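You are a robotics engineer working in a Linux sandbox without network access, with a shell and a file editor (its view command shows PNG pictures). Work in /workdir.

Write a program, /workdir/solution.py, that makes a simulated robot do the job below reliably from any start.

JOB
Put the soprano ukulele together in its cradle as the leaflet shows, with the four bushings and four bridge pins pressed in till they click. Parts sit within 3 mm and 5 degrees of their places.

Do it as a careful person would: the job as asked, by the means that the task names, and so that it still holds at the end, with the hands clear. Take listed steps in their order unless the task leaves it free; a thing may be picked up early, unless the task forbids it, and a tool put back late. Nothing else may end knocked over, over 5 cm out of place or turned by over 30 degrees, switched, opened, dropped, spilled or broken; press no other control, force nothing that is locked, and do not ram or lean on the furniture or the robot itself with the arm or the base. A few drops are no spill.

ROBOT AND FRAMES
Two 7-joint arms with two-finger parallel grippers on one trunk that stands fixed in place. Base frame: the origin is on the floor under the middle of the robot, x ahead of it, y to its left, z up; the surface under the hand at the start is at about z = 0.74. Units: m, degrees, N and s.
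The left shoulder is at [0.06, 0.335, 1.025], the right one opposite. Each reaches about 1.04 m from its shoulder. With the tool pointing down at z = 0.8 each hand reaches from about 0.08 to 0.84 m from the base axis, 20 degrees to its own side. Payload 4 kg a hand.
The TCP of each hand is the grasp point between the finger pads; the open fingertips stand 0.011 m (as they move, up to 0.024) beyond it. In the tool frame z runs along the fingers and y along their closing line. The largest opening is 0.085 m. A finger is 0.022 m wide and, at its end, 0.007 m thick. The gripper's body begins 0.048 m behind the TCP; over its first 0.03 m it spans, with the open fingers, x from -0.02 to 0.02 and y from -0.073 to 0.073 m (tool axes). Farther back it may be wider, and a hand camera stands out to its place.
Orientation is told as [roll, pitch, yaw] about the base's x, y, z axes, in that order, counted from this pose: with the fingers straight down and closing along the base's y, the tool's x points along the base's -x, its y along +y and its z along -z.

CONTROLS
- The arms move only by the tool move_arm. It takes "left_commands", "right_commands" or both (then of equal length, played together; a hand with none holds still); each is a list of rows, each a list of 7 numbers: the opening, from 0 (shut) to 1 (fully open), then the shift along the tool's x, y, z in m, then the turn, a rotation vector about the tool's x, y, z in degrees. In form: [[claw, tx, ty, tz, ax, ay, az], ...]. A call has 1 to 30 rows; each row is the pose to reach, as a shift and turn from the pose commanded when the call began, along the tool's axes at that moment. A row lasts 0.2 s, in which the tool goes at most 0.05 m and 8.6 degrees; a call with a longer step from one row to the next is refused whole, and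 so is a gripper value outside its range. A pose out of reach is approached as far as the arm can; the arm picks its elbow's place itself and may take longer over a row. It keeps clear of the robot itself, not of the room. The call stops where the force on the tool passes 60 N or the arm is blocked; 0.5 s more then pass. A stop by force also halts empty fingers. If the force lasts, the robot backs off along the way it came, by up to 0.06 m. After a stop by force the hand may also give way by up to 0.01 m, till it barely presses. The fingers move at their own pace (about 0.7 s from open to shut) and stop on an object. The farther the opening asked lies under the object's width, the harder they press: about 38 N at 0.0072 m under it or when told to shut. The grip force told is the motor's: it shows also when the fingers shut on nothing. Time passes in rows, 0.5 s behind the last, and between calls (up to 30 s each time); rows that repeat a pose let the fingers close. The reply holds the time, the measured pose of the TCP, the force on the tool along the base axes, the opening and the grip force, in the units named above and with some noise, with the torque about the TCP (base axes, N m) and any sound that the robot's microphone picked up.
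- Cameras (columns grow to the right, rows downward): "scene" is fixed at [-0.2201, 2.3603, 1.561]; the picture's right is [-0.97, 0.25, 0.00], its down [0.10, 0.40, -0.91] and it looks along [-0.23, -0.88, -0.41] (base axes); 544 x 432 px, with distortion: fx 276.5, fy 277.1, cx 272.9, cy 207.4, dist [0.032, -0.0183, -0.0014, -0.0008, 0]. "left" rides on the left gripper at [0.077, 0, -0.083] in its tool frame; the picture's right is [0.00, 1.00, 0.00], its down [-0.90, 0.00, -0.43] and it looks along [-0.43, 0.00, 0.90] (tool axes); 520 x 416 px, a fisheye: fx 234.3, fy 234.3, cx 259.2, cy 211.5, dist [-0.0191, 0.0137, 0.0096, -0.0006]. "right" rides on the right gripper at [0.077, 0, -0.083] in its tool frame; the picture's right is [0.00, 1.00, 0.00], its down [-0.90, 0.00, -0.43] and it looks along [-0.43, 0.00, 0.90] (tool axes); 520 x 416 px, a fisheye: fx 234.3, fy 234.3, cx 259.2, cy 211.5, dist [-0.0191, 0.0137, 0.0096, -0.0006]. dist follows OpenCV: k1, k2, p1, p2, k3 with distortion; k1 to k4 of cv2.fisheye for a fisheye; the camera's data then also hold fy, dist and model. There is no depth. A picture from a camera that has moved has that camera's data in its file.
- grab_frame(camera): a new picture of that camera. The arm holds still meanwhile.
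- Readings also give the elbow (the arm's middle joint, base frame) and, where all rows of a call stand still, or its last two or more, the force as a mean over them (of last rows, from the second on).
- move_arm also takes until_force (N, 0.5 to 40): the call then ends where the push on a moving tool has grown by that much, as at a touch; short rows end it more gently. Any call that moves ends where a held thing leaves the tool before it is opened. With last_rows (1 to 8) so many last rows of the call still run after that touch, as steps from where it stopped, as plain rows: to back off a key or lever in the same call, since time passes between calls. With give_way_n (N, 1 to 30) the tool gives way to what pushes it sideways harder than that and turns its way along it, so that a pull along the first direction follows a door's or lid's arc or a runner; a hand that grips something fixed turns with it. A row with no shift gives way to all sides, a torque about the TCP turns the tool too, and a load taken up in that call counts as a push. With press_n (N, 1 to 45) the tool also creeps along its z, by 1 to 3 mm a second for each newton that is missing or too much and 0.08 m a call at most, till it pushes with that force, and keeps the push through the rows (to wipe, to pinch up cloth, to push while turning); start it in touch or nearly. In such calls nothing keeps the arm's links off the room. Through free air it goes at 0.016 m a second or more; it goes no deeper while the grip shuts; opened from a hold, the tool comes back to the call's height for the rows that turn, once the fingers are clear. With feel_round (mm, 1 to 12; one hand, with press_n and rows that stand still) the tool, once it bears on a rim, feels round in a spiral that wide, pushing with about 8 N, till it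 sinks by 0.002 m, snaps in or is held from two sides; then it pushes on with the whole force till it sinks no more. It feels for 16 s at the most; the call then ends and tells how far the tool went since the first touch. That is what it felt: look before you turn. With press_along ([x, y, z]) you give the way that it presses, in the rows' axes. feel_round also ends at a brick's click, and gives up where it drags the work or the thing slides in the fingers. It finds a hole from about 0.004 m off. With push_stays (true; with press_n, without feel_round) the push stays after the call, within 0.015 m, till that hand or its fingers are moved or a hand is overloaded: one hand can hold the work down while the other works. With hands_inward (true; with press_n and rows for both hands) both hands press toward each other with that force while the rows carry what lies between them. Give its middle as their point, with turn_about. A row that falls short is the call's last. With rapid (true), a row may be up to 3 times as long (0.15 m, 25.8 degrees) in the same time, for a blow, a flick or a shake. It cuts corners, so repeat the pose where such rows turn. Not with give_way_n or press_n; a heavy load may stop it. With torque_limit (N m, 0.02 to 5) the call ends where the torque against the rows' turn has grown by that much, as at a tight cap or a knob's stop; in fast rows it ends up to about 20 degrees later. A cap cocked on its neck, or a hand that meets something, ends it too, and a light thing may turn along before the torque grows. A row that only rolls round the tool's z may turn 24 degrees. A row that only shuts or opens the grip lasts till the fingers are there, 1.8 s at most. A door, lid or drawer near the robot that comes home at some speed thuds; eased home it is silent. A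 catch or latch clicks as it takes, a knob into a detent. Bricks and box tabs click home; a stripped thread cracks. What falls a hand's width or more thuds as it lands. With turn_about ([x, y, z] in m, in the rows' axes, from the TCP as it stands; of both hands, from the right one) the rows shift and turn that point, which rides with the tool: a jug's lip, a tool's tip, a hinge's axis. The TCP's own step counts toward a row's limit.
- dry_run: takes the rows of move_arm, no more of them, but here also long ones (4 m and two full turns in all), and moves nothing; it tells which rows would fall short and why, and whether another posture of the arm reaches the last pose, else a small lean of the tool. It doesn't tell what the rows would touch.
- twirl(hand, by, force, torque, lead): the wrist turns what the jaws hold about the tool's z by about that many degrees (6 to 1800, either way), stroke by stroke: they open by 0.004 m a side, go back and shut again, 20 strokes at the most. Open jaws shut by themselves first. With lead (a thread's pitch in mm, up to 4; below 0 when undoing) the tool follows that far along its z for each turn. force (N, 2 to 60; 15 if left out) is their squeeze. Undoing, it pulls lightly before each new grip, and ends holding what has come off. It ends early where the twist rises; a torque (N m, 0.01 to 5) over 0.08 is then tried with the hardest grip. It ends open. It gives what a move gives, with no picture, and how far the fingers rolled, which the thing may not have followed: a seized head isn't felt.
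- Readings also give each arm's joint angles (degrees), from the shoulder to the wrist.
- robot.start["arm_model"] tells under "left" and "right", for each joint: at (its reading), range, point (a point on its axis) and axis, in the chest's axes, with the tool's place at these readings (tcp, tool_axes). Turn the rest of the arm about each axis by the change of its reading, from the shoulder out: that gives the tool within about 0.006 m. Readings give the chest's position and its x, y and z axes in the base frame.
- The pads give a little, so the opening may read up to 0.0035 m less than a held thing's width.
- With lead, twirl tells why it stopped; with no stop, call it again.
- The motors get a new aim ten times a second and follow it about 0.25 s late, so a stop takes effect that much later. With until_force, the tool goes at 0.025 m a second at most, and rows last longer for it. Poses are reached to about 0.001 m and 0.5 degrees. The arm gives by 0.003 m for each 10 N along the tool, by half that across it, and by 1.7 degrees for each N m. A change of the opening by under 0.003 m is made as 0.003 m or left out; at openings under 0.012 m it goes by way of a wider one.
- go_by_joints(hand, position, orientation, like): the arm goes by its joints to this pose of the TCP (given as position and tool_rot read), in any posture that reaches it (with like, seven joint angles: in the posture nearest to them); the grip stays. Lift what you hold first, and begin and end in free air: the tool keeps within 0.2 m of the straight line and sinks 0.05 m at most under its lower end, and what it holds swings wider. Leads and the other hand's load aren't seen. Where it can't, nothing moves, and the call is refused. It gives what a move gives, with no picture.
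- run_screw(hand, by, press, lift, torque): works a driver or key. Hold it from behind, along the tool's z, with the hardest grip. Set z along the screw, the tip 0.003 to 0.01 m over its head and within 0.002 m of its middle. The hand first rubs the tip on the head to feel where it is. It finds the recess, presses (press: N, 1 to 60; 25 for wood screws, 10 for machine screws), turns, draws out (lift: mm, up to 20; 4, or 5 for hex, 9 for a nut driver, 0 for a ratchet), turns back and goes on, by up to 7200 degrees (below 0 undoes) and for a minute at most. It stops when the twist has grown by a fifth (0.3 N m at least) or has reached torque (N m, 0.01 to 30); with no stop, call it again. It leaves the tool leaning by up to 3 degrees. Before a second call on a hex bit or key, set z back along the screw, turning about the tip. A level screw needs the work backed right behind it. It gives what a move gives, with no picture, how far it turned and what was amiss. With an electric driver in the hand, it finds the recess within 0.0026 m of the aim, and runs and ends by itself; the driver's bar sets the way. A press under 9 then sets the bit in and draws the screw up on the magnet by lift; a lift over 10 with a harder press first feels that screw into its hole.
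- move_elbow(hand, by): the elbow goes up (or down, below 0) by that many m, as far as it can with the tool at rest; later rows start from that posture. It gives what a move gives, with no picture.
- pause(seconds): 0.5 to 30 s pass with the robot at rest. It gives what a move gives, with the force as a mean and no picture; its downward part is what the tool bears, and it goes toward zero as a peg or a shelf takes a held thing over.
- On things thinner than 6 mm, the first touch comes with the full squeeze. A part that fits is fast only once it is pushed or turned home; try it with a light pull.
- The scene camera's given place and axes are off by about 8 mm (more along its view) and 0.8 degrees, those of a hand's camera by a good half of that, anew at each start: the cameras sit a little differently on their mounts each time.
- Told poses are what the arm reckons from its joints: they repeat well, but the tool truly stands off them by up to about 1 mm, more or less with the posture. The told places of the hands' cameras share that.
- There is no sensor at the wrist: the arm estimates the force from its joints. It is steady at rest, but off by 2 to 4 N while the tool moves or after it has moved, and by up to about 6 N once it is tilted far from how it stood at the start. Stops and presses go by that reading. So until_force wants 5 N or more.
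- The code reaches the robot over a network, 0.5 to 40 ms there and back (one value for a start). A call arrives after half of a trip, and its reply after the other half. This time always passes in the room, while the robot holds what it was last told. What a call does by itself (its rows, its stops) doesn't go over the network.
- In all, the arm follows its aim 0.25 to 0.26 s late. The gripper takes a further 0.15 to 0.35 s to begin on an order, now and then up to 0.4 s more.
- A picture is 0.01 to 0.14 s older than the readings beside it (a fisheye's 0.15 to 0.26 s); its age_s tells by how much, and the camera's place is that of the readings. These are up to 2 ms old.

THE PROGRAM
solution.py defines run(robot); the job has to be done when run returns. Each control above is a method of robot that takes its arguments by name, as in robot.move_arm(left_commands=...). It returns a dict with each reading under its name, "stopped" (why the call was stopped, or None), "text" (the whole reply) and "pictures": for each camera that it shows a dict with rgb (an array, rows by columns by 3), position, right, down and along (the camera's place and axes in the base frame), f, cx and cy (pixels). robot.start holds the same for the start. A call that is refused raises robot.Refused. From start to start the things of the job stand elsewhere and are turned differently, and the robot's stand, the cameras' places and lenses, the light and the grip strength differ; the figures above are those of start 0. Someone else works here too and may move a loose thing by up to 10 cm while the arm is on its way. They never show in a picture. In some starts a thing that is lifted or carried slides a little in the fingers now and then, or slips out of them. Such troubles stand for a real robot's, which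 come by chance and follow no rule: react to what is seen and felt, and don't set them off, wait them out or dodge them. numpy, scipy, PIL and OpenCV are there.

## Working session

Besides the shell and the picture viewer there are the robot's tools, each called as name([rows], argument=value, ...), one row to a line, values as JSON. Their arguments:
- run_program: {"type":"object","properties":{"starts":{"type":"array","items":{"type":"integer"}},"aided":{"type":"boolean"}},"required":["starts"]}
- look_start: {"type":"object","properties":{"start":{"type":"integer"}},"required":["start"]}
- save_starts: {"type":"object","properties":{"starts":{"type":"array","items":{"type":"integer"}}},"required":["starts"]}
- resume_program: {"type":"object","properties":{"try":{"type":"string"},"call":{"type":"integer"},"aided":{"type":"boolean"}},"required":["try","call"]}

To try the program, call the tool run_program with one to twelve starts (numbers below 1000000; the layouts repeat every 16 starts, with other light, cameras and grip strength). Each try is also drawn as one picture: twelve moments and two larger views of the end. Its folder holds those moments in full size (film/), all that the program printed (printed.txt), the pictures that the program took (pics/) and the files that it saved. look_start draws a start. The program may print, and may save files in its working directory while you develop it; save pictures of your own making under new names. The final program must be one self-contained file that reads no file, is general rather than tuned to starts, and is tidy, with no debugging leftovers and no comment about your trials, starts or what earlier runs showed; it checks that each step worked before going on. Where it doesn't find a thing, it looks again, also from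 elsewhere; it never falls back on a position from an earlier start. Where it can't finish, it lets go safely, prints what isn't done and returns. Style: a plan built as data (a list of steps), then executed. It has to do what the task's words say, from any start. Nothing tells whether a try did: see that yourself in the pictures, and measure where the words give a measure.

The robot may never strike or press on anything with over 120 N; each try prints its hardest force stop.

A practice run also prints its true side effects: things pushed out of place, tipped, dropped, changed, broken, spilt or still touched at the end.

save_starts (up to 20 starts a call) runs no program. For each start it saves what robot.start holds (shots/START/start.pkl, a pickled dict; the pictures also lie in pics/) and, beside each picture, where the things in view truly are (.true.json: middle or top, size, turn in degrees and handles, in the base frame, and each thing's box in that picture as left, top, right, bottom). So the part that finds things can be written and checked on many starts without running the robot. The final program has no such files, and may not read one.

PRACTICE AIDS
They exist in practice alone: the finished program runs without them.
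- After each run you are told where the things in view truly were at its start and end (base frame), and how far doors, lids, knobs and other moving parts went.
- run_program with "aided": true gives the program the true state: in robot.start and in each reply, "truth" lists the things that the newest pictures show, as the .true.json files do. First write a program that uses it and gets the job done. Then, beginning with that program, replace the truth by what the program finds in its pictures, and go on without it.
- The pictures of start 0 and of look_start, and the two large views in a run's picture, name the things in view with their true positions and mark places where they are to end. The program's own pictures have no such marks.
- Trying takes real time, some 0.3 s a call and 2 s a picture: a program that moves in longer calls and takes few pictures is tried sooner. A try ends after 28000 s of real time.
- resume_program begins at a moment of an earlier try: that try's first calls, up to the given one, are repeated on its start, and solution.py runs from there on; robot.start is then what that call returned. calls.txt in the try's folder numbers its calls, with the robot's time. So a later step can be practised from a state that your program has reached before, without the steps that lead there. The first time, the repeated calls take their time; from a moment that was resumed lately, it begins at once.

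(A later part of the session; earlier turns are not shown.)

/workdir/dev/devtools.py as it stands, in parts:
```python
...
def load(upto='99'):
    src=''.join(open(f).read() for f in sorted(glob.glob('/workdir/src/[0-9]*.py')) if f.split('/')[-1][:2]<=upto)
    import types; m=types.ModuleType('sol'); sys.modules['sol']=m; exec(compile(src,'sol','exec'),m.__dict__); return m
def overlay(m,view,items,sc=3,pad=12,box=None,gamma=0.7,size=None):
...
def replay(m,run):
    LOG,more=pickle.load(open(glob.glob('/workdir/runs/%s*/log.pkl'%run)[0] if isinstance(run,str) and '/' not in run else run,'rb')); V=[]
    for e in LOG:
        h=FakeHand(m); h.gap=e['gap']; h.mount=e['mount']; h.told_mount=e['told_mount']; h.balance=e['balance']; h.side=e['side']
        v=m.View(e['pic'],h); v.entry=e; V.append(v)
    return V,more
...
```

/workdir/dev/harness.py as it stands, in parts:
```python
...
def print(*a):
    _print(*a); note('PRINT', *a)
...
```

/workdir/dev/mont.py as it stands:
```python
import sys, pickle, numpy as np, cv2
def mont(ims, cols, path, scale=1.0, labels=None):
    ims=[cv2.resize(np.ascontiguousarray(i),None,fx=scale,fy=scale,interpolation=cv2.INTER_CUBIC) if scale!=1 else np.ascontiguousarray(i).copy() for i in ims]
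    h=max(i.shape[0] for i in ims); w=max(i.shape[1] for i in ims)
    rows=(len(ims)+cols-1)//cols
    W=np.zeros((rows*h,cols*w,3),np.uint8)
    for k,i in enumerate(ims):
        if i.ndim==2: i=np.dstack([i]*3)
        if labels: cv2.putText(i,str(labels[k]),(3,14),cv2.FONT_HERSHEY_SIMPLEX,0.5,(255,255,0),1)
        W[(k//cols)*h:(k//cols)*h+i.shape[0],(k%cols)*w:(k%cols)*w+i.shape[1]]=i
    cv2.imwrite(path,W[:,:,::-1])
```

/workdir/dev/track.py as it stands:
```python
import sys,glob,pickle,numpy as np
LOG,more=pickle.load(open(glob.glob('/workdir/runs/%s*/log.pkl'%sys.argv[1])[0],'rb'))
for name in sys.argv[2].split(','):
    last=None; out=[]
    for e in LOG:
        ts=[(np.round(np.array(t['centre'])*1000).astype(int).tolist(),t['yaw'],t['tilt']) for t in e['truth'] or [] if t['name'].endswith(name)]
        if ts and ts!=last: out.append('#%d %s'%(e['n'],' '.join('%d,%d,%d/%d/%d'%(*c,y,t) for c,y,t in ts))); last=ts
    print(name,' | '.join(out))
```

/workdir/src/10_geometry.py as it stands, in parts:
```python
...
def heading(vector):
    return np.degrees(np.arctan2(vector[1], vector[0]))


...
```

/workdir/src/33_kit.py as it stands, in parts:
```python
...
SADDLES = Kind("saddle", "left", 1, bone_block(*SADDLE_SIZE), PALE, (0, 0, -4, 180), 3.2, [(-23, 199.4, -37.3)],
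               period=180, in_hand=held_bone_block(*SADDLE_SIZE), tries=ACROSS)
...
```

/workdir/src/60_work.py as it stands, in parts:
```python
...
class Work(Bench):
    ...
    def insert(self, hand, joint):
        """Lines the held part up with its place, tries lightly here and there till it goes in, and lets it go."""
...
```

View /workdir/v/a.png

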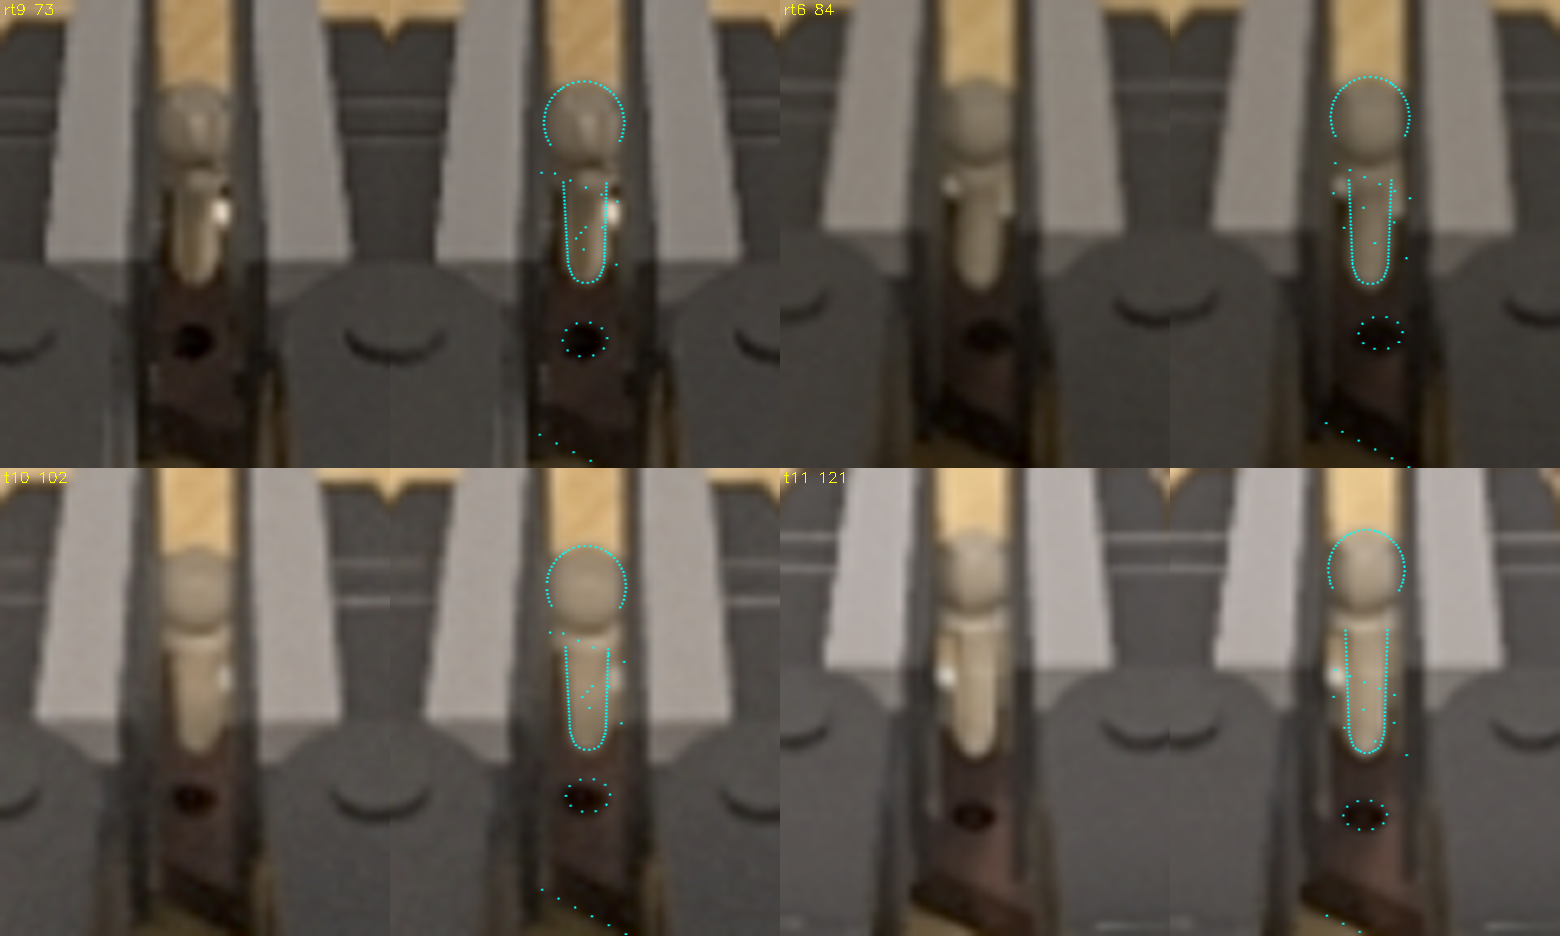

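```bash
cd /workdir && sed -n '/step 7/,/step 9/p' runs/032_start10/notes.txt | cut -c1-135 | head -64; python3 dev/track.py 032_start10 neck,fretboard | cut -c1-600
```

```text
  55   80.8 ==== step 7 fit the neck real 65
  58   95.4 examine neck [-0.12  3.48 -0.77 -0.   -0.01 -0.1 ] [0.73] #16
  61   98.3 examine neck [ 0.15 -1.93  0.19  0.37 -0.   -0.09] [0.72 0.75] #17
  64  102.6 grip 37.70 -0.17
  69  110.4 hold neck [-0.38  0.07  0.55  0.07  0.84  0.22] [0.75] #18
  72  113.3 hold neck [-0.51  0.1   0.53  0.07  0.98  0.24] [0.78] #19
  72  113.3 base body [ 0.12  0.08  0.22  0.01 -0.    0.08] [1.   0.33] #19
  74  117.8 lowered 0 0 23.45 [ 0.6 -2.3  1.3] [ -0.18   0.47 -23.45  -0.08   0.04   0.12]
  77  124.0 lowered 1.10 0.00 23.55 [-0.3  0.1  1. ] [ -0.79   0.06 -23.54   0.02   0.04   0.12]
  80  130.3 lowered -1.10 0.00 23.65 [ 0.8 -0.4  0.4] [ -0.28   0.06 -23.65  -0.09  -0.26  -0.38]
  83  136.4 lowered 0.55 0.95 23.55 [-1.   0.9  1.1] [ -0.53  -0.38 -23.54  -0.08   0.14   0.02]
  86  142.6 lowered -0.55 -0.95 23.55 [-0.2  0.7  1.8] [  0.27   0.62 -23.56  -0.08  -0.06   0.12]
  89  148.8 lowered -0.55 0.95 23.95 [-2.3  0.3  0.9] [  0.26   0.52 -23.96  -0.08  -0.16   0.12]
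  92  154.7 lowered 0.55 -0.95 25.55 [-1.1  0.1  1.2] [ -0.16  -0.09 -25.55   0.11   0.04  -0.18]
  96  158.9 hold neck [1.56 0.08 0.96 0.07 8.28 0.12] [0.72] #20
  99  161.8 hold neck [1.61 0.07 1.18 0.09 8.65 0.16] [0.74] #21
  99  161.8 base body [ 0.42 -0.13  0.48 -0.   -0.    0.1 ] [0.97 0.  ] #21
 101  166.3 lowered 0 0 26.05 [-0.6  0.1  1.3] [ -3.47   0.17 -25.82  -0.08   0.02  -0.03]
 104  172.0 lowered 1.10 0.00 25.95 [ 0.5 -1.   3.1] [ -4.05   0.36 -25.63  -0.08  -0.08  -0.03]
 107  178.3 lowered -1.10 0.00 23.85 [-0.2  0.2  1.2] [ -3.43   0.17 -23.6   -0.1    0.12  -0.13]
 110  184.4 lowered 0.55 0.95 23.85 [-1.3  0.2  1.1] [ -3.59   0.62 -23.58   0.48   0.22   0.36]
 113  190.9 lowered -0.55 -0.95 23.65 [0.9 0.8 0.7] [ -3.95   0.51 -23.32  -0.18  -0.08  -0.03]
 116  197.0 lowered -0.55 0.95 23.95 [ 0.3 -0.9  1.2] [ -3.49  -0.58 -23.7   -0.2   -0.18  -0.13]
 119  202.9 lowered 0.55 -0.95 25.85 [-0.4 -0.4  1.4] [ -3.59   0.21 -25.6    0.29   0.12  -0.23]
 123  206.9 hold neck [-0.02 -0.2  -0.36 -0.32 -5.95 -0.26] [0.15] #22
 126  209.8 hold neck [-0.08 -0.14 -0.34 -0.24 -5.93 -0.1 ] [0.15] #23
 126  209.8 base body [-0.43  0.05  0.3  -0.    0.   -0.04] [0.68 0.3 ] #23
 128  214.7 lowered 0 0 23.58 [ 0.  -0.9  1.3] [  0.11   0.22 -23.58  -0.05   0.17   0.04]
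 131  221.0 lowered 1.10 0.00 23.68 [-1.5  0.5  0.1] [  0.1    0.12 -23.68  -0.05  -0.03   0.04]
 134  227.3 lowered -1.10 0.00 23.48 [-0.3 -0.5  0. ] [  0.11   0.42 -23.48  -0.05  -0.13   0.04]
 137  233.6 lowered 0.55 0.95 23.88 [-0.6  1.8 -1.2] [ -0.05   0.07 -23.88   0.25   0.07   0.04]
 140  240.1 lowered -0.55 -0.95 23.28 [0.8 0.3 0.2] [ -0.54   0.16 -23.28  -0.25   0.17  -0.06]
 143  246.4 lowered -0.55 0.95 23.88 [ 0.3 -0.3  1.3] [ -0.04   0.27 -23.88   0.25  -0.13  -0.06]
 146  252.9 lowered 0.55 -0.95 23.28 [-1.6  0.2  1.3] [ -0.44   0.16 -23.28  -0.25  -0.13   0.04]
 147  254.4 PRINT The neck: it does not go in.
 147  254.4 TROUBLE [   1.67 -169.52   50.7   126.96  127.39    0.  ]
 157  268.0 examine neck [-0.3   8.23 -0.48 -0.09  0.02  0.74] [0.43] #24
 157  268.0 PRINT The neck: it is not where it was seen.
 157  268.0 TROUBLE [-179.78 -229.16   11.53  126.73  127.24   -0.07]
 169  288.9 examine neck [ 0.32 -2.24  1.57  0.35  0.02 -0.08] [0.91] #27
 172  291.6 examine neck [-0.01 -0.   -0.15 -0.02  0.02  0.01] [0.91 0.98] #28
 175  295.9 grip 38.10 -0.34
 179  301.2 hold neck [-0.1   0.09  0.06  0.08  0.19  0.03] [0.94] #29
 182  304.1 hold neck [-0.11  0.11  0.21 -0.03  0.51  0.05] [0.99] #30
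 182  304.1 base body [-0.3  -0.08  0.46  0.    0.   -0.15] [1. 1.] #30
 184  311.9 lowered 0 0 -0.46 [-0.3 -0.3  2.9] [-0.13  0.21  0.46 -0.02  0.35 -0.16]
 193  319.9 base body [ 0.08  0.31  0.2  -0.05  0.03  0.17] [1.   0.97] #32
 193  319.9 inspect neck [0.04 0.29 0.82 0.73 0.83 0.03] [0.91 0.98] #32
 193  319.9 misfit 0.49 -0.80 1.11
 193  319.9 ==== step 8 fit the fretboard real 186
 199  332.4 examine fretboard [-0.01 -1.1  -1.87 -0.12 -0.02 -0.09] [0.8] #33
 202  335.4 examine fretboard [-0.13  0.64  1.3   0.1  -0.03 -0.05] [0.4  0.81] #34
 202  335.4 PRINT The fretboard: it is not where it was seen.
 202  335.4 TROUBLE [ 153.42   62.2    -7.26  127.16 -126.98    0.46]
 214  355.6 examine fretboard [ 0.24 -0.31  0.28 -0.04 -0.01 -0.  ] [0.79] #37
 217  358.3 examine fretboard [-0.21  0.04  0.1  -0.08 -0.05 -0.03] [0.79 0.8 ] #38
 220  363.4 grip 40.00 -0.49
 224  369.2 hold fretboard [-0.03 -0.12  0.03 -0.03 -0.16 -0.09] [0.76] #39
 227  372.1 hold fretboard [-0.05 -0.18  0.06  0.09 -0.23 -0.06] [0.74] #40
 227  372.1 base neck [ 1.31  0.08 -0.66 -0.    0.01  0.04] [0.88 0.24] #40
 229  375.6 lowered 0 0 0.26 [-2.   0.   3.6] [ 0.21  0.37 -0.26  0.15 -0.08  0.13]
 237  382.4 base neck [ 0.31 -0.9  -0.02  0.   -0.   -0.35] [0.28 0.22] #42
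 237  382.4 inspect fretboard [-0.34 -0.4   0.27  0.04 -0.12 -0.18] [0.62 0.63] #42
 237  382.4 misfit 0.40 0.34 0.22
neck #0 654,-119,770/6/4 | #18 629,-127,856/-90/0 | #19 583,-127,840/-90/0 | #20 629,-124,852/-89/7 | #21 584,-126,840/-90/0 | #22 629,-124,853/-90/7 | #23 584,-122,833/-90/16 | #24 404,-126,757/-90/4 | #29 629,-140,856/-90/1 | #30 584,-140,840/-90/1 | #31 583,-140,794/-90/0 | #49 584,-140,794/-90/0 | #75 585,-140,794/-90/0 | #112 584,-140,794/-90/0
fretboard #0 735,121,765/-90/0 | #39 537,-78,838/-90/0 | #40 583,-78,823/-90/0 | #41 583,-78,810/-90/0 | #57 584,-77,810/-90/0 | #63 584,-78,810/-90/0
```

```bash
cd /workdir && sed -n '/step 15/,/step 16/p' runs/032_start10/notes.txt | cut -c1-135 | head -70; python3 dev/track.py 032_start10 saddle | cut -c1-700
```

```text
 459  671.6 ==== step 15 fit the saddle real 376
 462  675.0 examine saddle [ 0.31 -0.43  0.07  0.    0.01 -0.17] [1.] #81
 465  677.8 examine saddle [ 0.02 -0.01  0.12  0.    0.02 -0.02] [1.   0.79] #82
 468  682.0 grip 3.00 -0.02
 472  686.6 hold saddle [-0.47  0.   -0.04 -0.   -0.05 -0.  ] [0.5] #83
 475  689.4 hold saddle [ 0.01  0.   -0.19  0.   -0.48 -0.  ] [1.] #84
 475  689.4 base bridge [ 1.    0.03  0.55 -0.   -0.04 -0.08] [0.71 0.67] #84
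 477  692.6 lowered 0 0 4.70 [-1.7  0.6 -0.1] [ 0.05 -0.43 -4.7  -0.1  -0.07  0.07]
 480  696.2 lowered 0 0.80 4.70 [-1.3  1.   0.1] [ 0.16 -0.43 -4.7  -0.1   0.03  0.07]
 483  699.8 lowered 0 -0.80 4.50 [-0.9  1.2  0.1] [ 0.44  0.17 -4.5   0.2  -0.17 -0.23]
 486  703.8 lowered 0 1.60 4.60 [-1.1  0.5  0. ] [-0.14  0.56 -4.6   0.2  -0.07 -0.23]
 489  707.4 lowered 0 -1.60 4.50 [-1.5  0.9  0.8] [ 0.73 -0.13 -4.49 -0.1  -0.07  0.07]
 493  711.0 hold saddle [ 0.05  0.    0.01  0.    0.01 -0.  ] [0.48] #85
 496  713.8 hold saddle [ 0.01 -0.    0.02 -0.    0.06  0.  ] [1.] #86
 496  713.8 base bridge [-0.43 -0.16 -0.41  0.   -0.03  0.2 ] [0.76 0.63] #86
 498  717.0 lowered 0 0 5.25 [-0.2  0.9  2. ] [ 0.5   0.12 -5.25 -0.2   0.37 -0.33]
 501  720.6 lowered 0 0.80 5.25 [-1.2  1.   0.2] [ 0.22  0.01 -5.25  0.3  -0.03  0.17]
 504  724.0 lowered 0 -0.80 5.25 [-1.7  1.8  0.8] [ 0.1  -0.29 -5.25 -0.2   0.07  0.17]
 507  727.6 lowered 0 1.60 5.25 [-2.2  1.4 -0.3] [ 0.22  0.21 -5.25  0.2   0.07 -0.23]
 510  731.1 lowered 0 -1.60 5.05 [-1.7  1.9 -0.1] [-0.12  0.21 -5.05 -0.2   0.07  0.17]
 511  731.9 PRINT The saddle: it does not go in.
 511  731.9 TROUBLE [  1.29  97.91  40.66 179.8    0.77   0.  ]
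 521  744.8 examine saddle [ 0.07 -0.12  0.02  0.    0.    0.2 ] [1.] #87
 524  747.5 examine saddle [-0.01 -0.02 -0.25 -0.   -0.01 -0.07] [1.   0.83] #88
 527  751.8 grip 3.30 0.03
 531  757.2 hold saddle [ 0.05 -0.    0.   -0.    0.01  0.  ] [0.5] #89
 534  760.1 hold saddle [ 0.02  0.   -0.03 -0.   -0.07  0.  ] [1.] #90
 534  760.1 base bridge [ 0.13  0.03 -0.33  0.   -0.03  0.12] [0.75 0.67] #90
 536  763.4 lowered 0 0 4.78 [-2.   0.2  1.3] [ 0.49  0.34 -4.78 -0.2   0.01 -0.21]
 539  767.0 lowered 0 0.80 4.88 [-1.1  0.2  0. ] [-0.38 -0.57 -4.88 -0.2   0.01 -0.11]
 542  770.6 lowered 0 -0.80 4.88 [-2.1  1.3  0.5] [ 0.28  0.34 -4.88  0.3   0.01  0.29]
 545  774.1 lowered 0 1.60 5.08 [-2.6  0.2  0.3] [ 0.52  0.24 -5.08 -0.2   0.01 -0.11]
 548  777.6 lowered 0 -1.60 4.98 [-2.1  0.9  0.8] [-0.04  0.64 -4.98  0.3   0.01 -0.11]
 552  781.0 hold saddle [ 0.01  0.    0.    0.    0.   -0.  ] [0.5] #91
 555  783.9 hold saddle [ 0.03  0.   -0.03 -0.   -0.07 -0.  ] [1.] #92
 555  783.9 base bridge [-0.14  0.08 -0.37  0.   -0.01 -0.01] [0.77 0.62] #92
 557  787.0 lowered 0 0 5.01 [-1.8 -0.2  0.9] [ 0.33 -0.58 -5.01 -0.2   0.03 -0.22]
 560  790.6 lowered 0 0.80 4.91 [-1.8  0.   0.4] [ 1.24  0.04 -4.91 -0.2   0.03  0.18]
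 563  794.2 lowered 0 -0.80 5.01 [-2.1  0.7  1.1] [ 0.41 -0.08 -5.01  0.3   0.03  0.18]
 566  797.8 lowered 0 1.60 5.11 [-1.6  0.4  0.3] [ 0.15  0.12 -5.11 -0.2   0.03 -0.32]
 569  801.3 lowered 0 -1.60 5.01 [-1.3  1.   1. ] [ 0.09  0.42 -5.01 -0.    0.13  0.18]
 570  802.1 PRINT The saddle: it does not go in.
 570  802.1 TROUBLE [   1.29   98.01   40.76 -180.     -0.93   -0.31]
 580  815.9 examine saddle [-0.08  0.36  0.18  0.    0.02  0.25] [1.] #93
 583  818.6 examine saddle [ 0.06  0.01  0.23 -0.    0.01 -0.05] [1.   0.78] #94
 586  823.1 grip 3.00 -0.11
 590  828.4 hold saddle [-0.54  0.   -0.05 -0.   -0.06 -0.  ] [0.5] #95
 593  831.3 hold saddle [-0.17  0.   -0.19 -0.   -0.47  0.  ] [1.] #96
 593  831.3 base bridge [ 0.11 -0.34 -0.13  0.   -0.02 -0.07] [0.76 0.7 ] #96
 595  834.8 lowered 0 0 0.18 [-2.1  0.4  4.2] [-0.38  0.17 -0.18  0.3   0.02 -0.29]
 603  842.5 base bridge [ 0.5  -0.05  0.71  0.   -0.    0.04] [0.66 0.65] #98
 603  842.5 inspect saddle [-0.52  0.27 -0.75  0.03  0.73  0.6 ] [0.95 1.  ] #98
 603  842.5 misfit 0.65 -0.75 0.94
 603  842.5 ==== step 16 fit pin 1 real 479
saddle #0 560,260,766/-90/0 | #83 523,161,844/-89/1 | #84 583,161,827/-89/1 | #85 523,161,843/-90/1 | #86 584,162,829/-89/0 | #87 692,252,758/-89/0 | #89 523,160,844/-89/3 | #90 583,161,828/-89/3 | #91 523,162,843/-89/2 | #92 583,161,828/-89/1 | #93 692,251,758/-89/0 | #95 524,161,844/-89/1 | #96 584,162,829/-89/1 | #97 583,161,816/-89/0 | #112 584,160,816/-90/0 | #116 584,161,816/-90/0 | #119 584,160,816/-90/0 | #123 584,161,816/-90/0 | #129 584,160,816/-90/0
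```

```bash
cd /workdir && for s in 4 6 7 8 9 10 11; do echo -n "$s: "; awk '/==== step/{printf " |%s:",$5} /lowered/{printf " %.1f",$6} /step 16/{exit}' runs/032_start$s/notes.txt | sed 's/.*|7:/7:/' | sed -E 's/( 2[3-6]\.[0-9]){5,}/ .../' | cut -c1-250; echo; done; python3 - <<'EOF'
import sys; sys.path.insert(0,'dev')
from devtools import *
m=load(); V,more=replay(m,'032_start10'); ims=[]
for n in (83,84,96,98):
    v=V[n]; F={tag:T for tag,name,T,G in v.entry.get('fits',[])}
    if n==83: F['base']={tag:T for tag,name,T,G in V[84].entry['fits']}['base']
    items=[(m.BRIDGE,F['base'])]+([(m.SADDLES.in_hand,F['hold'])] if 'hold' in F else [])
    ims+=[overlay(m,v,items,size=760,pad=8)]
    print(n,{k:(T[:3,3].round(1),round(m.heading(T[:,0]),2)) for k,T in F.items()})
mont(ims,4,'v/a.png')
EOF
```

```text
4: 7: 0.0 |8: -0.4 |9: 1.6 |10: 2.0 |11: 1.8 |12: 2.0 |13: 1.8 |14: 0.1 |15: 0.3 |16:

6: 7: -0.3 |8: 3.5 |9: 3.7 8.0 3.7 7.8 3.8 2.3 |10: 13.9 13.7 1.4 |11: 2.5 |12: 15.1 14.7 1.9 |13: 14.1 14.3 1.9 |14: -0.2 |15: 4.9 5.0 0.6 |16:

7: 7: 0.5 |8: 2.0 |9: 7.3 7.6 0.4 |10: 1.6 |11: 0.9 |12: 1.7 |13: 1.8

8: 7: -0.5 |8: 0.6 |9: 1.4 |10: 1.5 |11: 1.3 |12: 13.6 13.5 1.4 |13: 2.0 |14: -0.1 |15: -0.2 |16:

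9: 7: 0.4 |8: 0.5 |9: 1.7 |10: 2.2 |11: 1.8 |12: 1.9 |13: 1.4 |14: -0.0 |15: 0.0 |16:

10: 7: ... -0.5 |8: 0.3 |9: 2.5 |10: 14.5 14.7 1.7 |11: 2.1 |12: 13.9 13.6 1.5 |13: 1.8 |14: -0.5 |15: 4.7 4.7 4.5 4.6 4.5 5.2 5.2 5.2 5.2 5.0 4.8 4.9 4.9 5.1 5.0 5.0 4.9 5.0 5.1 5.0 0.2 |16:

11: 7: 0.0 |8: -0.0 0.1 |9: 1.3 |10: 2.3 |11: 2.2 |12: 1.6 |13: 1.7 |14: -0.4 |15: 0.1 |16:

83 {'hold': (array([523.1, 160.8, 848.7]), np.float64(0.52)), 'base': (array([584.3, 168.5, 817.2]), np.float64(0.57))}
84 {'hold': (array([583.5, 161.3, 832.1]), np.float64(1.02)), 'base': (array([584.3, 168.5, 817.2]), np.float64(0.57))}
96 {'hold': (array([584.1, 161.7, 833. ]), np.float64(0.7)), 'base': (array([583.9, 168.1, 816.6]), np.float64(0.81))}
98 {'base': (array([584.4, 168.1, 817.4]), np.float64(0.85)), 'inspect': (array([584. , 161.4, 821.1]), np.float64(1.44))}
```

View /workdir/v/a.png

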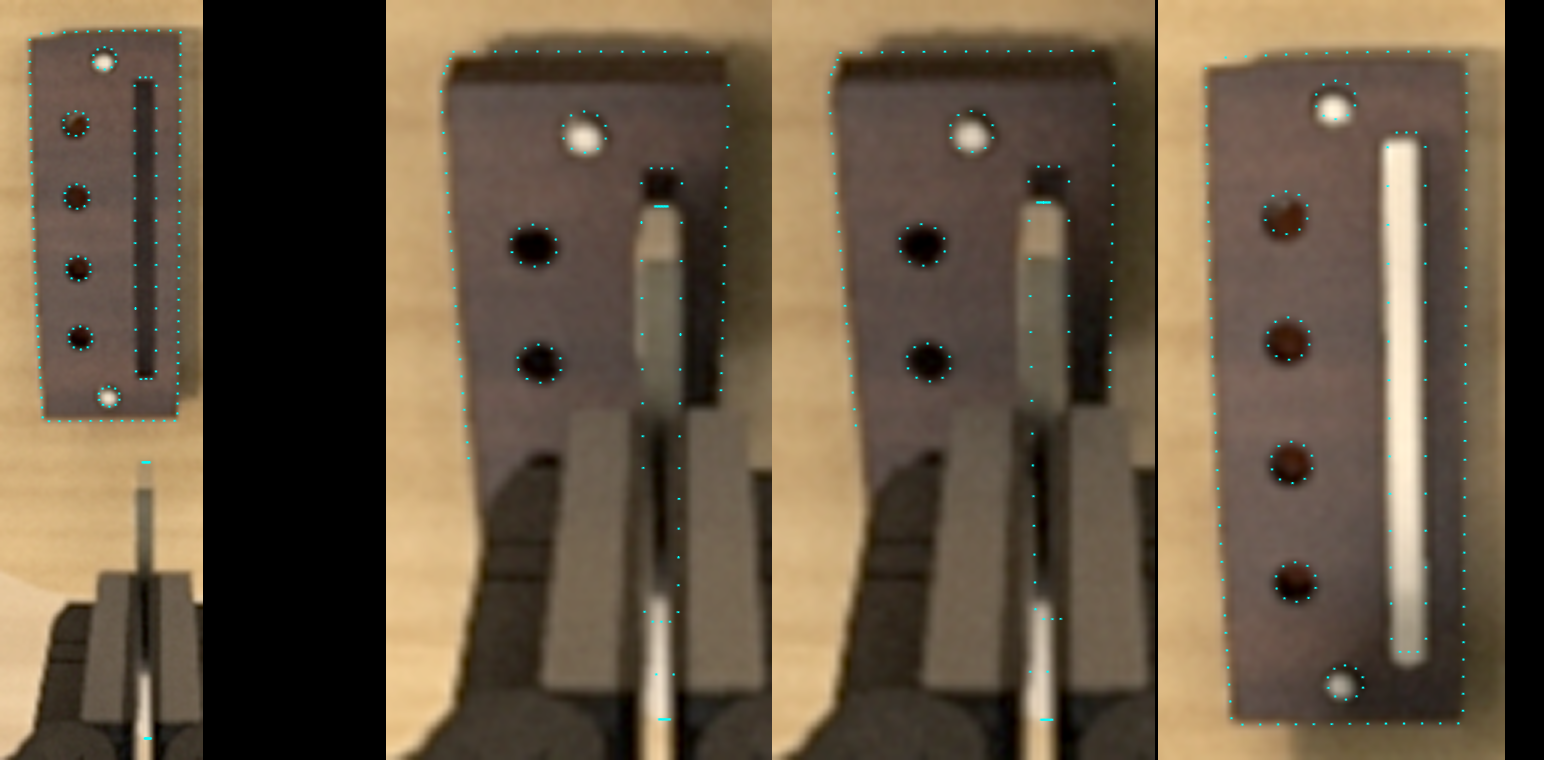

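```bash
cd /workdir && for s in 9 7 6; do python3 dev/track.py 032_start$s body | cut -c1-330; done; grep -E "#(1[89]|2[0-2])$|step [78]|lowered" runs/032_start9/notes.txt | head -12 | cut -c1-130; awk '$1>=61 && $1<=84' runs/032_start9/trace.txt | cut -c1-150
```

```text
body #0 583,105,784/-90/0 | #20 583,106,784/-90/0 | #42 583,105,784/-90/0 | #54 583,106,784/-90/0 | #77 581,96,784/-88/0
body #0 633,155,784/-90/0 | #63 633,154,784/-90/0 | #66 633,153,784/-90/0 | #70 632,147,784/-90/0 | #74 633,147,784/-90/0 | #82 633,148,784/-90/0 | #90 633,149,784/-90/0
body #0 583,55,784/-90/0 | #60 582,54,784/-89/0 | #65 582,54,784/-90/0 | #71 583,54,784/-90/0 | #91 582,54,784/-89/0 | #98 583,54,784/-89/0 | #108 583,53,784/-90/0
  55   80.2 ==== step 7 fit the neck real 54
  68  100.6 hold neck [0.08 0.04 0.12 0.07 0.17 0.01] [0.98] #18
  71  103.5 hold neck [ 0.08  0.06  0.21 -0.04  0.33 -0.01] [0.98] #19
  71  103.5 base body [ 0.3  -0.06  0.02  0.   -0.    0.01] [1. 1.] #19
  73  111.3 lowered 0 0 0.42 [-0.7 -2.1  4. ] [ 0.01  0.14 -0.42 -0.08  0.   -0.31]
  82  119.8 base body [-0.06  0.24 -0.05  0.05  0.    0.13] [1.   0.98] #21
  82  119.8 inspect neck [-0.13  0.02  1.44  0.4   0.2   0.11] [0.89 0.99] #21
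  82  119.8 ==== step 8 fit the fretboard real 75
  88  133.7 examine fretboard [ 0.75 -0.56 -0.06  0.25  0.05  0.07] [0.79] #22
 103  153.7 lowered 0 0 0.50 [-1.5  0.1  4. ] [-0.2  -0.58 -0.5   0.02  0.16 -0.16]
 132  193.1 lowered 0 0 1.72 [-1.6 -2.4  5.4] [ 0.18 -0.2  -1.72  0.18  0.15  0.09]
 158  223.7 lowered 0 0 2.23 [ 0.1 -1.6  0.2] [-0.34 -0.36 -2.23  0.01 -0.02  0.27]
  62   92.3 move_ r rows 4 open 50.0  | pos [ 728.7 -143.   816.2] rot [  0.1   0.1 -90.2] gap 50.4 grip 0 F [ 0.4 -0.3 -0.4]
  63   93.8 move_ r rows 5 open 50.0 {'until_force': 8} | pos [ 728.1 -143.5  802.4] rot [  0.1   0.1 -90.2] gap 50.4 grip 0 F [ 0.6 -0.4 -0.4]
  64   95.9 move_ r rows 2 open 0.0  | pos [ 728.2 -143.5  802.5] rot [  0.1   0.1 -90.2] gap 38.1 grip 35 F [ 0.5 -0.3 -0.3]
  65   97.4 move_ r rows 5 open 0.0 {'until_force': 12} | pos [ 728.5 -143.5  814.3] rot [  0.1   0.2 -90.2] gap 38.1 grip 36 F [ 0.2 -1.4 -1.4]
  66   99.3 move_ r rows 6 open 0.0  | pos [ 627.9 -108.9  878.4] rot [  0.    0.  -89.8] gap 38.1 grip 35 F [ 0.5 -0.4 -2.3]
  67  100.6 move_ r rows 4 open 0.0  | pos [ 628.  -108.8  877.9] rot [  0.    0.  -89.8] gap 38.1 grip 36 F [ 0.4 -0.5 -2.1]
  69  101.8 move_ r rows 3 open 0.0  | pos [ 583.1 -108.5  872.5] rot [  0.2   0.  -90.3] gap 38.1 grip 36 F [ 0.1 -0.8 -1.9]
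  70  103.5 move_ r rows 6 open 0.0 {'until_force': 8} | pos [ 582.6 -107.8  862.1] rot [  0.2   0.  -90.3] gap 38.1 grip 35 F [ 0.2 -0.4 -1.4]
  72  104.7 move_ r rows 3 open 0.0  | pos [ 584.  -108.3  858.2] rot [  0.2  -0.4 -89.8] gap 38.1 grip 36 F [ 0.2 -1.1 -0.8]
  73  111.3 move_ r rows 30 open 0.0 {'until_force': 6} | pos [ 583.5 -108.1  817.6] rot [  0.2  -0.4 -89.8] gap 38.1 grip 36 F [-0.7 -2.1  4. ]
  74  113.0 move_ r rows 2 open 45.0  | pos [ 583.5 -108.1  817.6] rot [  0.2  -0.4 -89.8] gap 44.9 grip 0 F [ 0.3 -1.5  0.7]
  75  114.2 move_ r rows 3 open 45.0  | pos [ 583.5 -107.7  836.9] rot [  0.2  -0.4 -89.8] gap 44.9 grip 0 F [ 0.5 -1.8 -0.5]
  76  114.9 move_ r rows 1 open 45.0  | pos [ 582.9 -108.1  851.9] rot [  0.2  -0.4 -89.8] gap 44.9 grip 0 F [-0.3 -0.4 -1.2]
  77  116.1 move_ r rows 3 open 70.0  | pos [583.6 -25.  852.6] rot [ -0.1  -0.2 -90.4] gap 70.0 grip 0 F [-0.3 -0.7 -1.3]
  78  117.4 move_ r rows 4 open 70.0  | pos [583.8 -24.8 852.7] rot [  0.   -0.2 -90.5] gap 70.0 grip 0 F [-0.2 -0.3 -1.2]
  80  118.5 move_ r rows 2 open 70.0  | pos [583.1 -85.3 852.1] rot [  0.1   0.  -90. ] gap 70.0 grip 0 F [-0.8 -0.8  0.1]
  81  119.8 move_ r rows 4 open 70.0  | pos [584.7 -85.3 852.4] rot [  0.1  -0.1 -90. ] gap 70.0 grip 0 F [-0.8 -1.2 -0.2]
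  83  121.0 move_ r rows 3 open 70.0  | pos [584.4 -85.  927.8] rot [ -0.2   0.1 -90.1] gap 70.0 grip 0 F [ 0.4 -1.  -0.2]
  84  125.0 move_ r rows 13 open 70.0  | pos [ 399.4 -478.9 1007.4] rot [ -0.2   0.2 -45.1] gap 70.0 grip 0 F [ 1.1 -0.4 -0.4]
```

```bash
cd /workdir && sed -n '/step 8/,/step 9/p' runs/032_start11/notes.txt | cut -c1-135 | head -12; python3 dev/track.py 032_start11 fretboard | cut -c1-300;  sed -n '/step 1[03] /,$p' runs/032_start7/notes.txt | grep -v -E "hold|base|astride" | cut -c1-135 | head -50
```

```text
  82  126.3 ==== step 8 fit the fretboard real 82
  88  137.3 examine fretboard [-0.14 -0.42 -0.83 -0.02 -0.01 -0.22] [0.79] #22
  91  140.1 examine fretboard [-0.04  0.05  0.22 -0.03  0.06  0.02] [0.8  0.81] #23
  94  144.9 grip 40.20 -0.12
  98  151.0 hold fretboard [-0.61 -0.01  0.31 -0.17  0.03 -0.16] [0.79] #24
 101  153.9 hold fretboard [-0.61 -0.06  0.33 -0.13 -0.02 -0.11] [0.77] #25
 101  153.9 base neck [ 2.11  0.96 -2.1   0.01  0.02  0.12] [0.87 0.36] #25
 103  155.4 hold fretboard [-0.61 -0.05  0.33 -0.1  -0.02 -0.12] [0.76] #26
 103  155.4 base neck [-0.03 -0.06 -2.05  0.01  0.02 -0.01] [0.87 0.36] #26
 105  158.9 lowered 0 0 -0.01 [-1.1 -0.5  4.3] [ 0.56 -0.4   0.02  0.   -0.12  0.03]
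 113  165.9 base neck [ 0.3  -0.32  0.04  0.   -0.    0.17] [0.69 0.54] #28
 113  165.9 inspect fretboard [ 0.13 -0.26 -2.26  0.12  0.3  -0.17] [0.63 0.66] #28
fretboard #0 735,121,765/-90/0 | #24 537,-78,839/-90/0 | #25 581,-78,824/-90/0 | #26 583,-77,822/-90/0 | #27 584,-78,810/-90/0 | #35 538,-78,839/-90/0 | #36 584,-78,824/-90/0 | #37 583,-77,810/-90/0 | #53 584,-77,810/-90/0
 150  218.5 ==== step 10 fit bushing 1 real 129
 153  221.7 examine bushing [-0.75  0.62 -0.2  -0.03 -0.02 -0.8 ] [0.86] #35
 156  224.4 examine bushing [-0.23 -0.   -1.5   0.03 -0.03 -0.34] [0.84 0.71] #36
 159  228.6 grip 12.30 0.14
 168  240.6 lowered 0 0 1.59 [ 0.4 -0.1  0.5] [-0.09  0.13 -1.59  0.2  -0.1   0.07]
 180  254.3 touch 0.86 6.80 [0.8 1.  2.3]
 181  258.8    > heard: snap
 181  258.8 pushed 26 -0.34 16.10 [-0.2 -0.5  0. ] 0.10 True
 184  262.6 ==== step 11 fit bushing 2 real 154
 188  266.8 examine bushing [ 0.02  0.49 -0.11 -0.02 -0.02 -0.39] [0.81] #41
 191  269.5 examine bushing [-0.11  0.12 -0.64 -0.   -0.02 -0.03] [0.81 0.78] #42
 194  274.0 grip 12.30 0.89
 196  277.8    > heard: thud stopped in row 9 (right hand): the held thing left the tool; the commanded pose is now the measured one
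 196  277.8 PRINT The bushing: it slipped out of the fingers.
 196  277.8 TROUBLE [ -75.59 -280.88   60.73  179.8     0.2     0.63]
 207  297.8 examine bushing [ 0.1   0.3  -0.3  -0.02 -0.01 -1.3 ] [0.86] #45
 210  300.5 examine bushing [-0.17 -0.01 -1.22  0.01 -0.02 -0.22] [0.92 0.8 ] #46
 213  304.9 grip 12.30 0.11
 222  316.8 lowered 0 0 0.94 [1.1 0.5 0.4] [ 0.16 -0.44 -0.94  0.05  0.05 -0.24]
 234  330.7 touch 0.70 5.50 [1.7 0.3 0.7]
 235  334.9 pushed 26 0.70 5.50 [-0.3 -1.   2.9] 1.60 False
 237  340.6    > heard: snap
 237  340.6 pushed 33 -1.00 5.90 [-9.1 -3.7 31.1] 2.40 True
 240  344.0 ==== step 12 fit bushing 3 real 198
 244  347.8 examine bushing [-0.03  0.81 -0.24 -0.   -0.01 -0.66] [0.84] #51
 247  350.5 examine bushing [-0.24  0.08 -1.83  0.01 -0.02 -0.05] [0.84 0.78] #52
 250  354.7 grip 12.30 0.26
 259  366.9 lowered 0 0 1.68 [0.7 0.6 0.7] [-0.69 -0.14 -1.68  0.   -0.04 -0.01]
 271  380.8 touch 1.12 5.90 [1.8 0.4 1.5]
 272  385.4    > heard: snap
 272  385.4 pushed 26 -0.18 5.90 [ 0.7 -0.3  2.5] 0.00 True
 275  388.7 ==== step 13 fit bushing 4 real 223
 279  393.3 examine bushing [ 0.09 -0.5   0.31 -0.01 -0.02 -0.47] [0.75] #57
 282  396.0 examine bushing [ 0.24  0.04  0.08 -0.   -0.01  0.41] [0.71 0.39] #58
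 285  400.2 grip 11.70 0.53
 294  413.1 lowered 0 0 1.77 [ 0.7 -0.1  0.1] [ 0.28  0.01 -1.77 -0.07  0.03  0.32]
 306  426.8 touch -0.27 6.80 [-1.  -1.4  4.8]
 307  430.8 pushed 26 -0.27 5.50 [0.7 0.5 1.1] 23.40 False
 309  436.4 pushed 33 -0.67 5.50 [-6.5 -2.4 31.2] 23.80 False
 311  442.0 pushed 40 -0.77 5.50 [-5.5 -2.5 32.2] 23.20 False
 314  445.4 PRINT The bushing: it does not click.
 314  445.4 TROUBLE [ -14.04 -315.75   48.33 -179.89   -0.99   -0.78]
 322  453.0 examine bushing [-3.05 -0.33  0.08  0.   -0.    0.51] [0.5] #64
 326  459.1 grip 5.50 1.78
 326  459.1 PRINT The bushing: the fingers closed on nothing.
 326  459.1 TROUBLE [ -16.24 -316.15   27.13  173.52  -46.45    0.33]
 338  479.9 examine bushing [-0.88  0.54  0.33 -0.   -0.03 -0.62] [0.86] #67
 341  482.8 examine bushing [ 0.1  -0.04  0.76  0.01 -0.03 -0.58] [0.86 0.47] #68
 344  487.2 grip 5.50 -0.35
 344  487.2 PRINT The bushing: the fingers closed on nothing.
```

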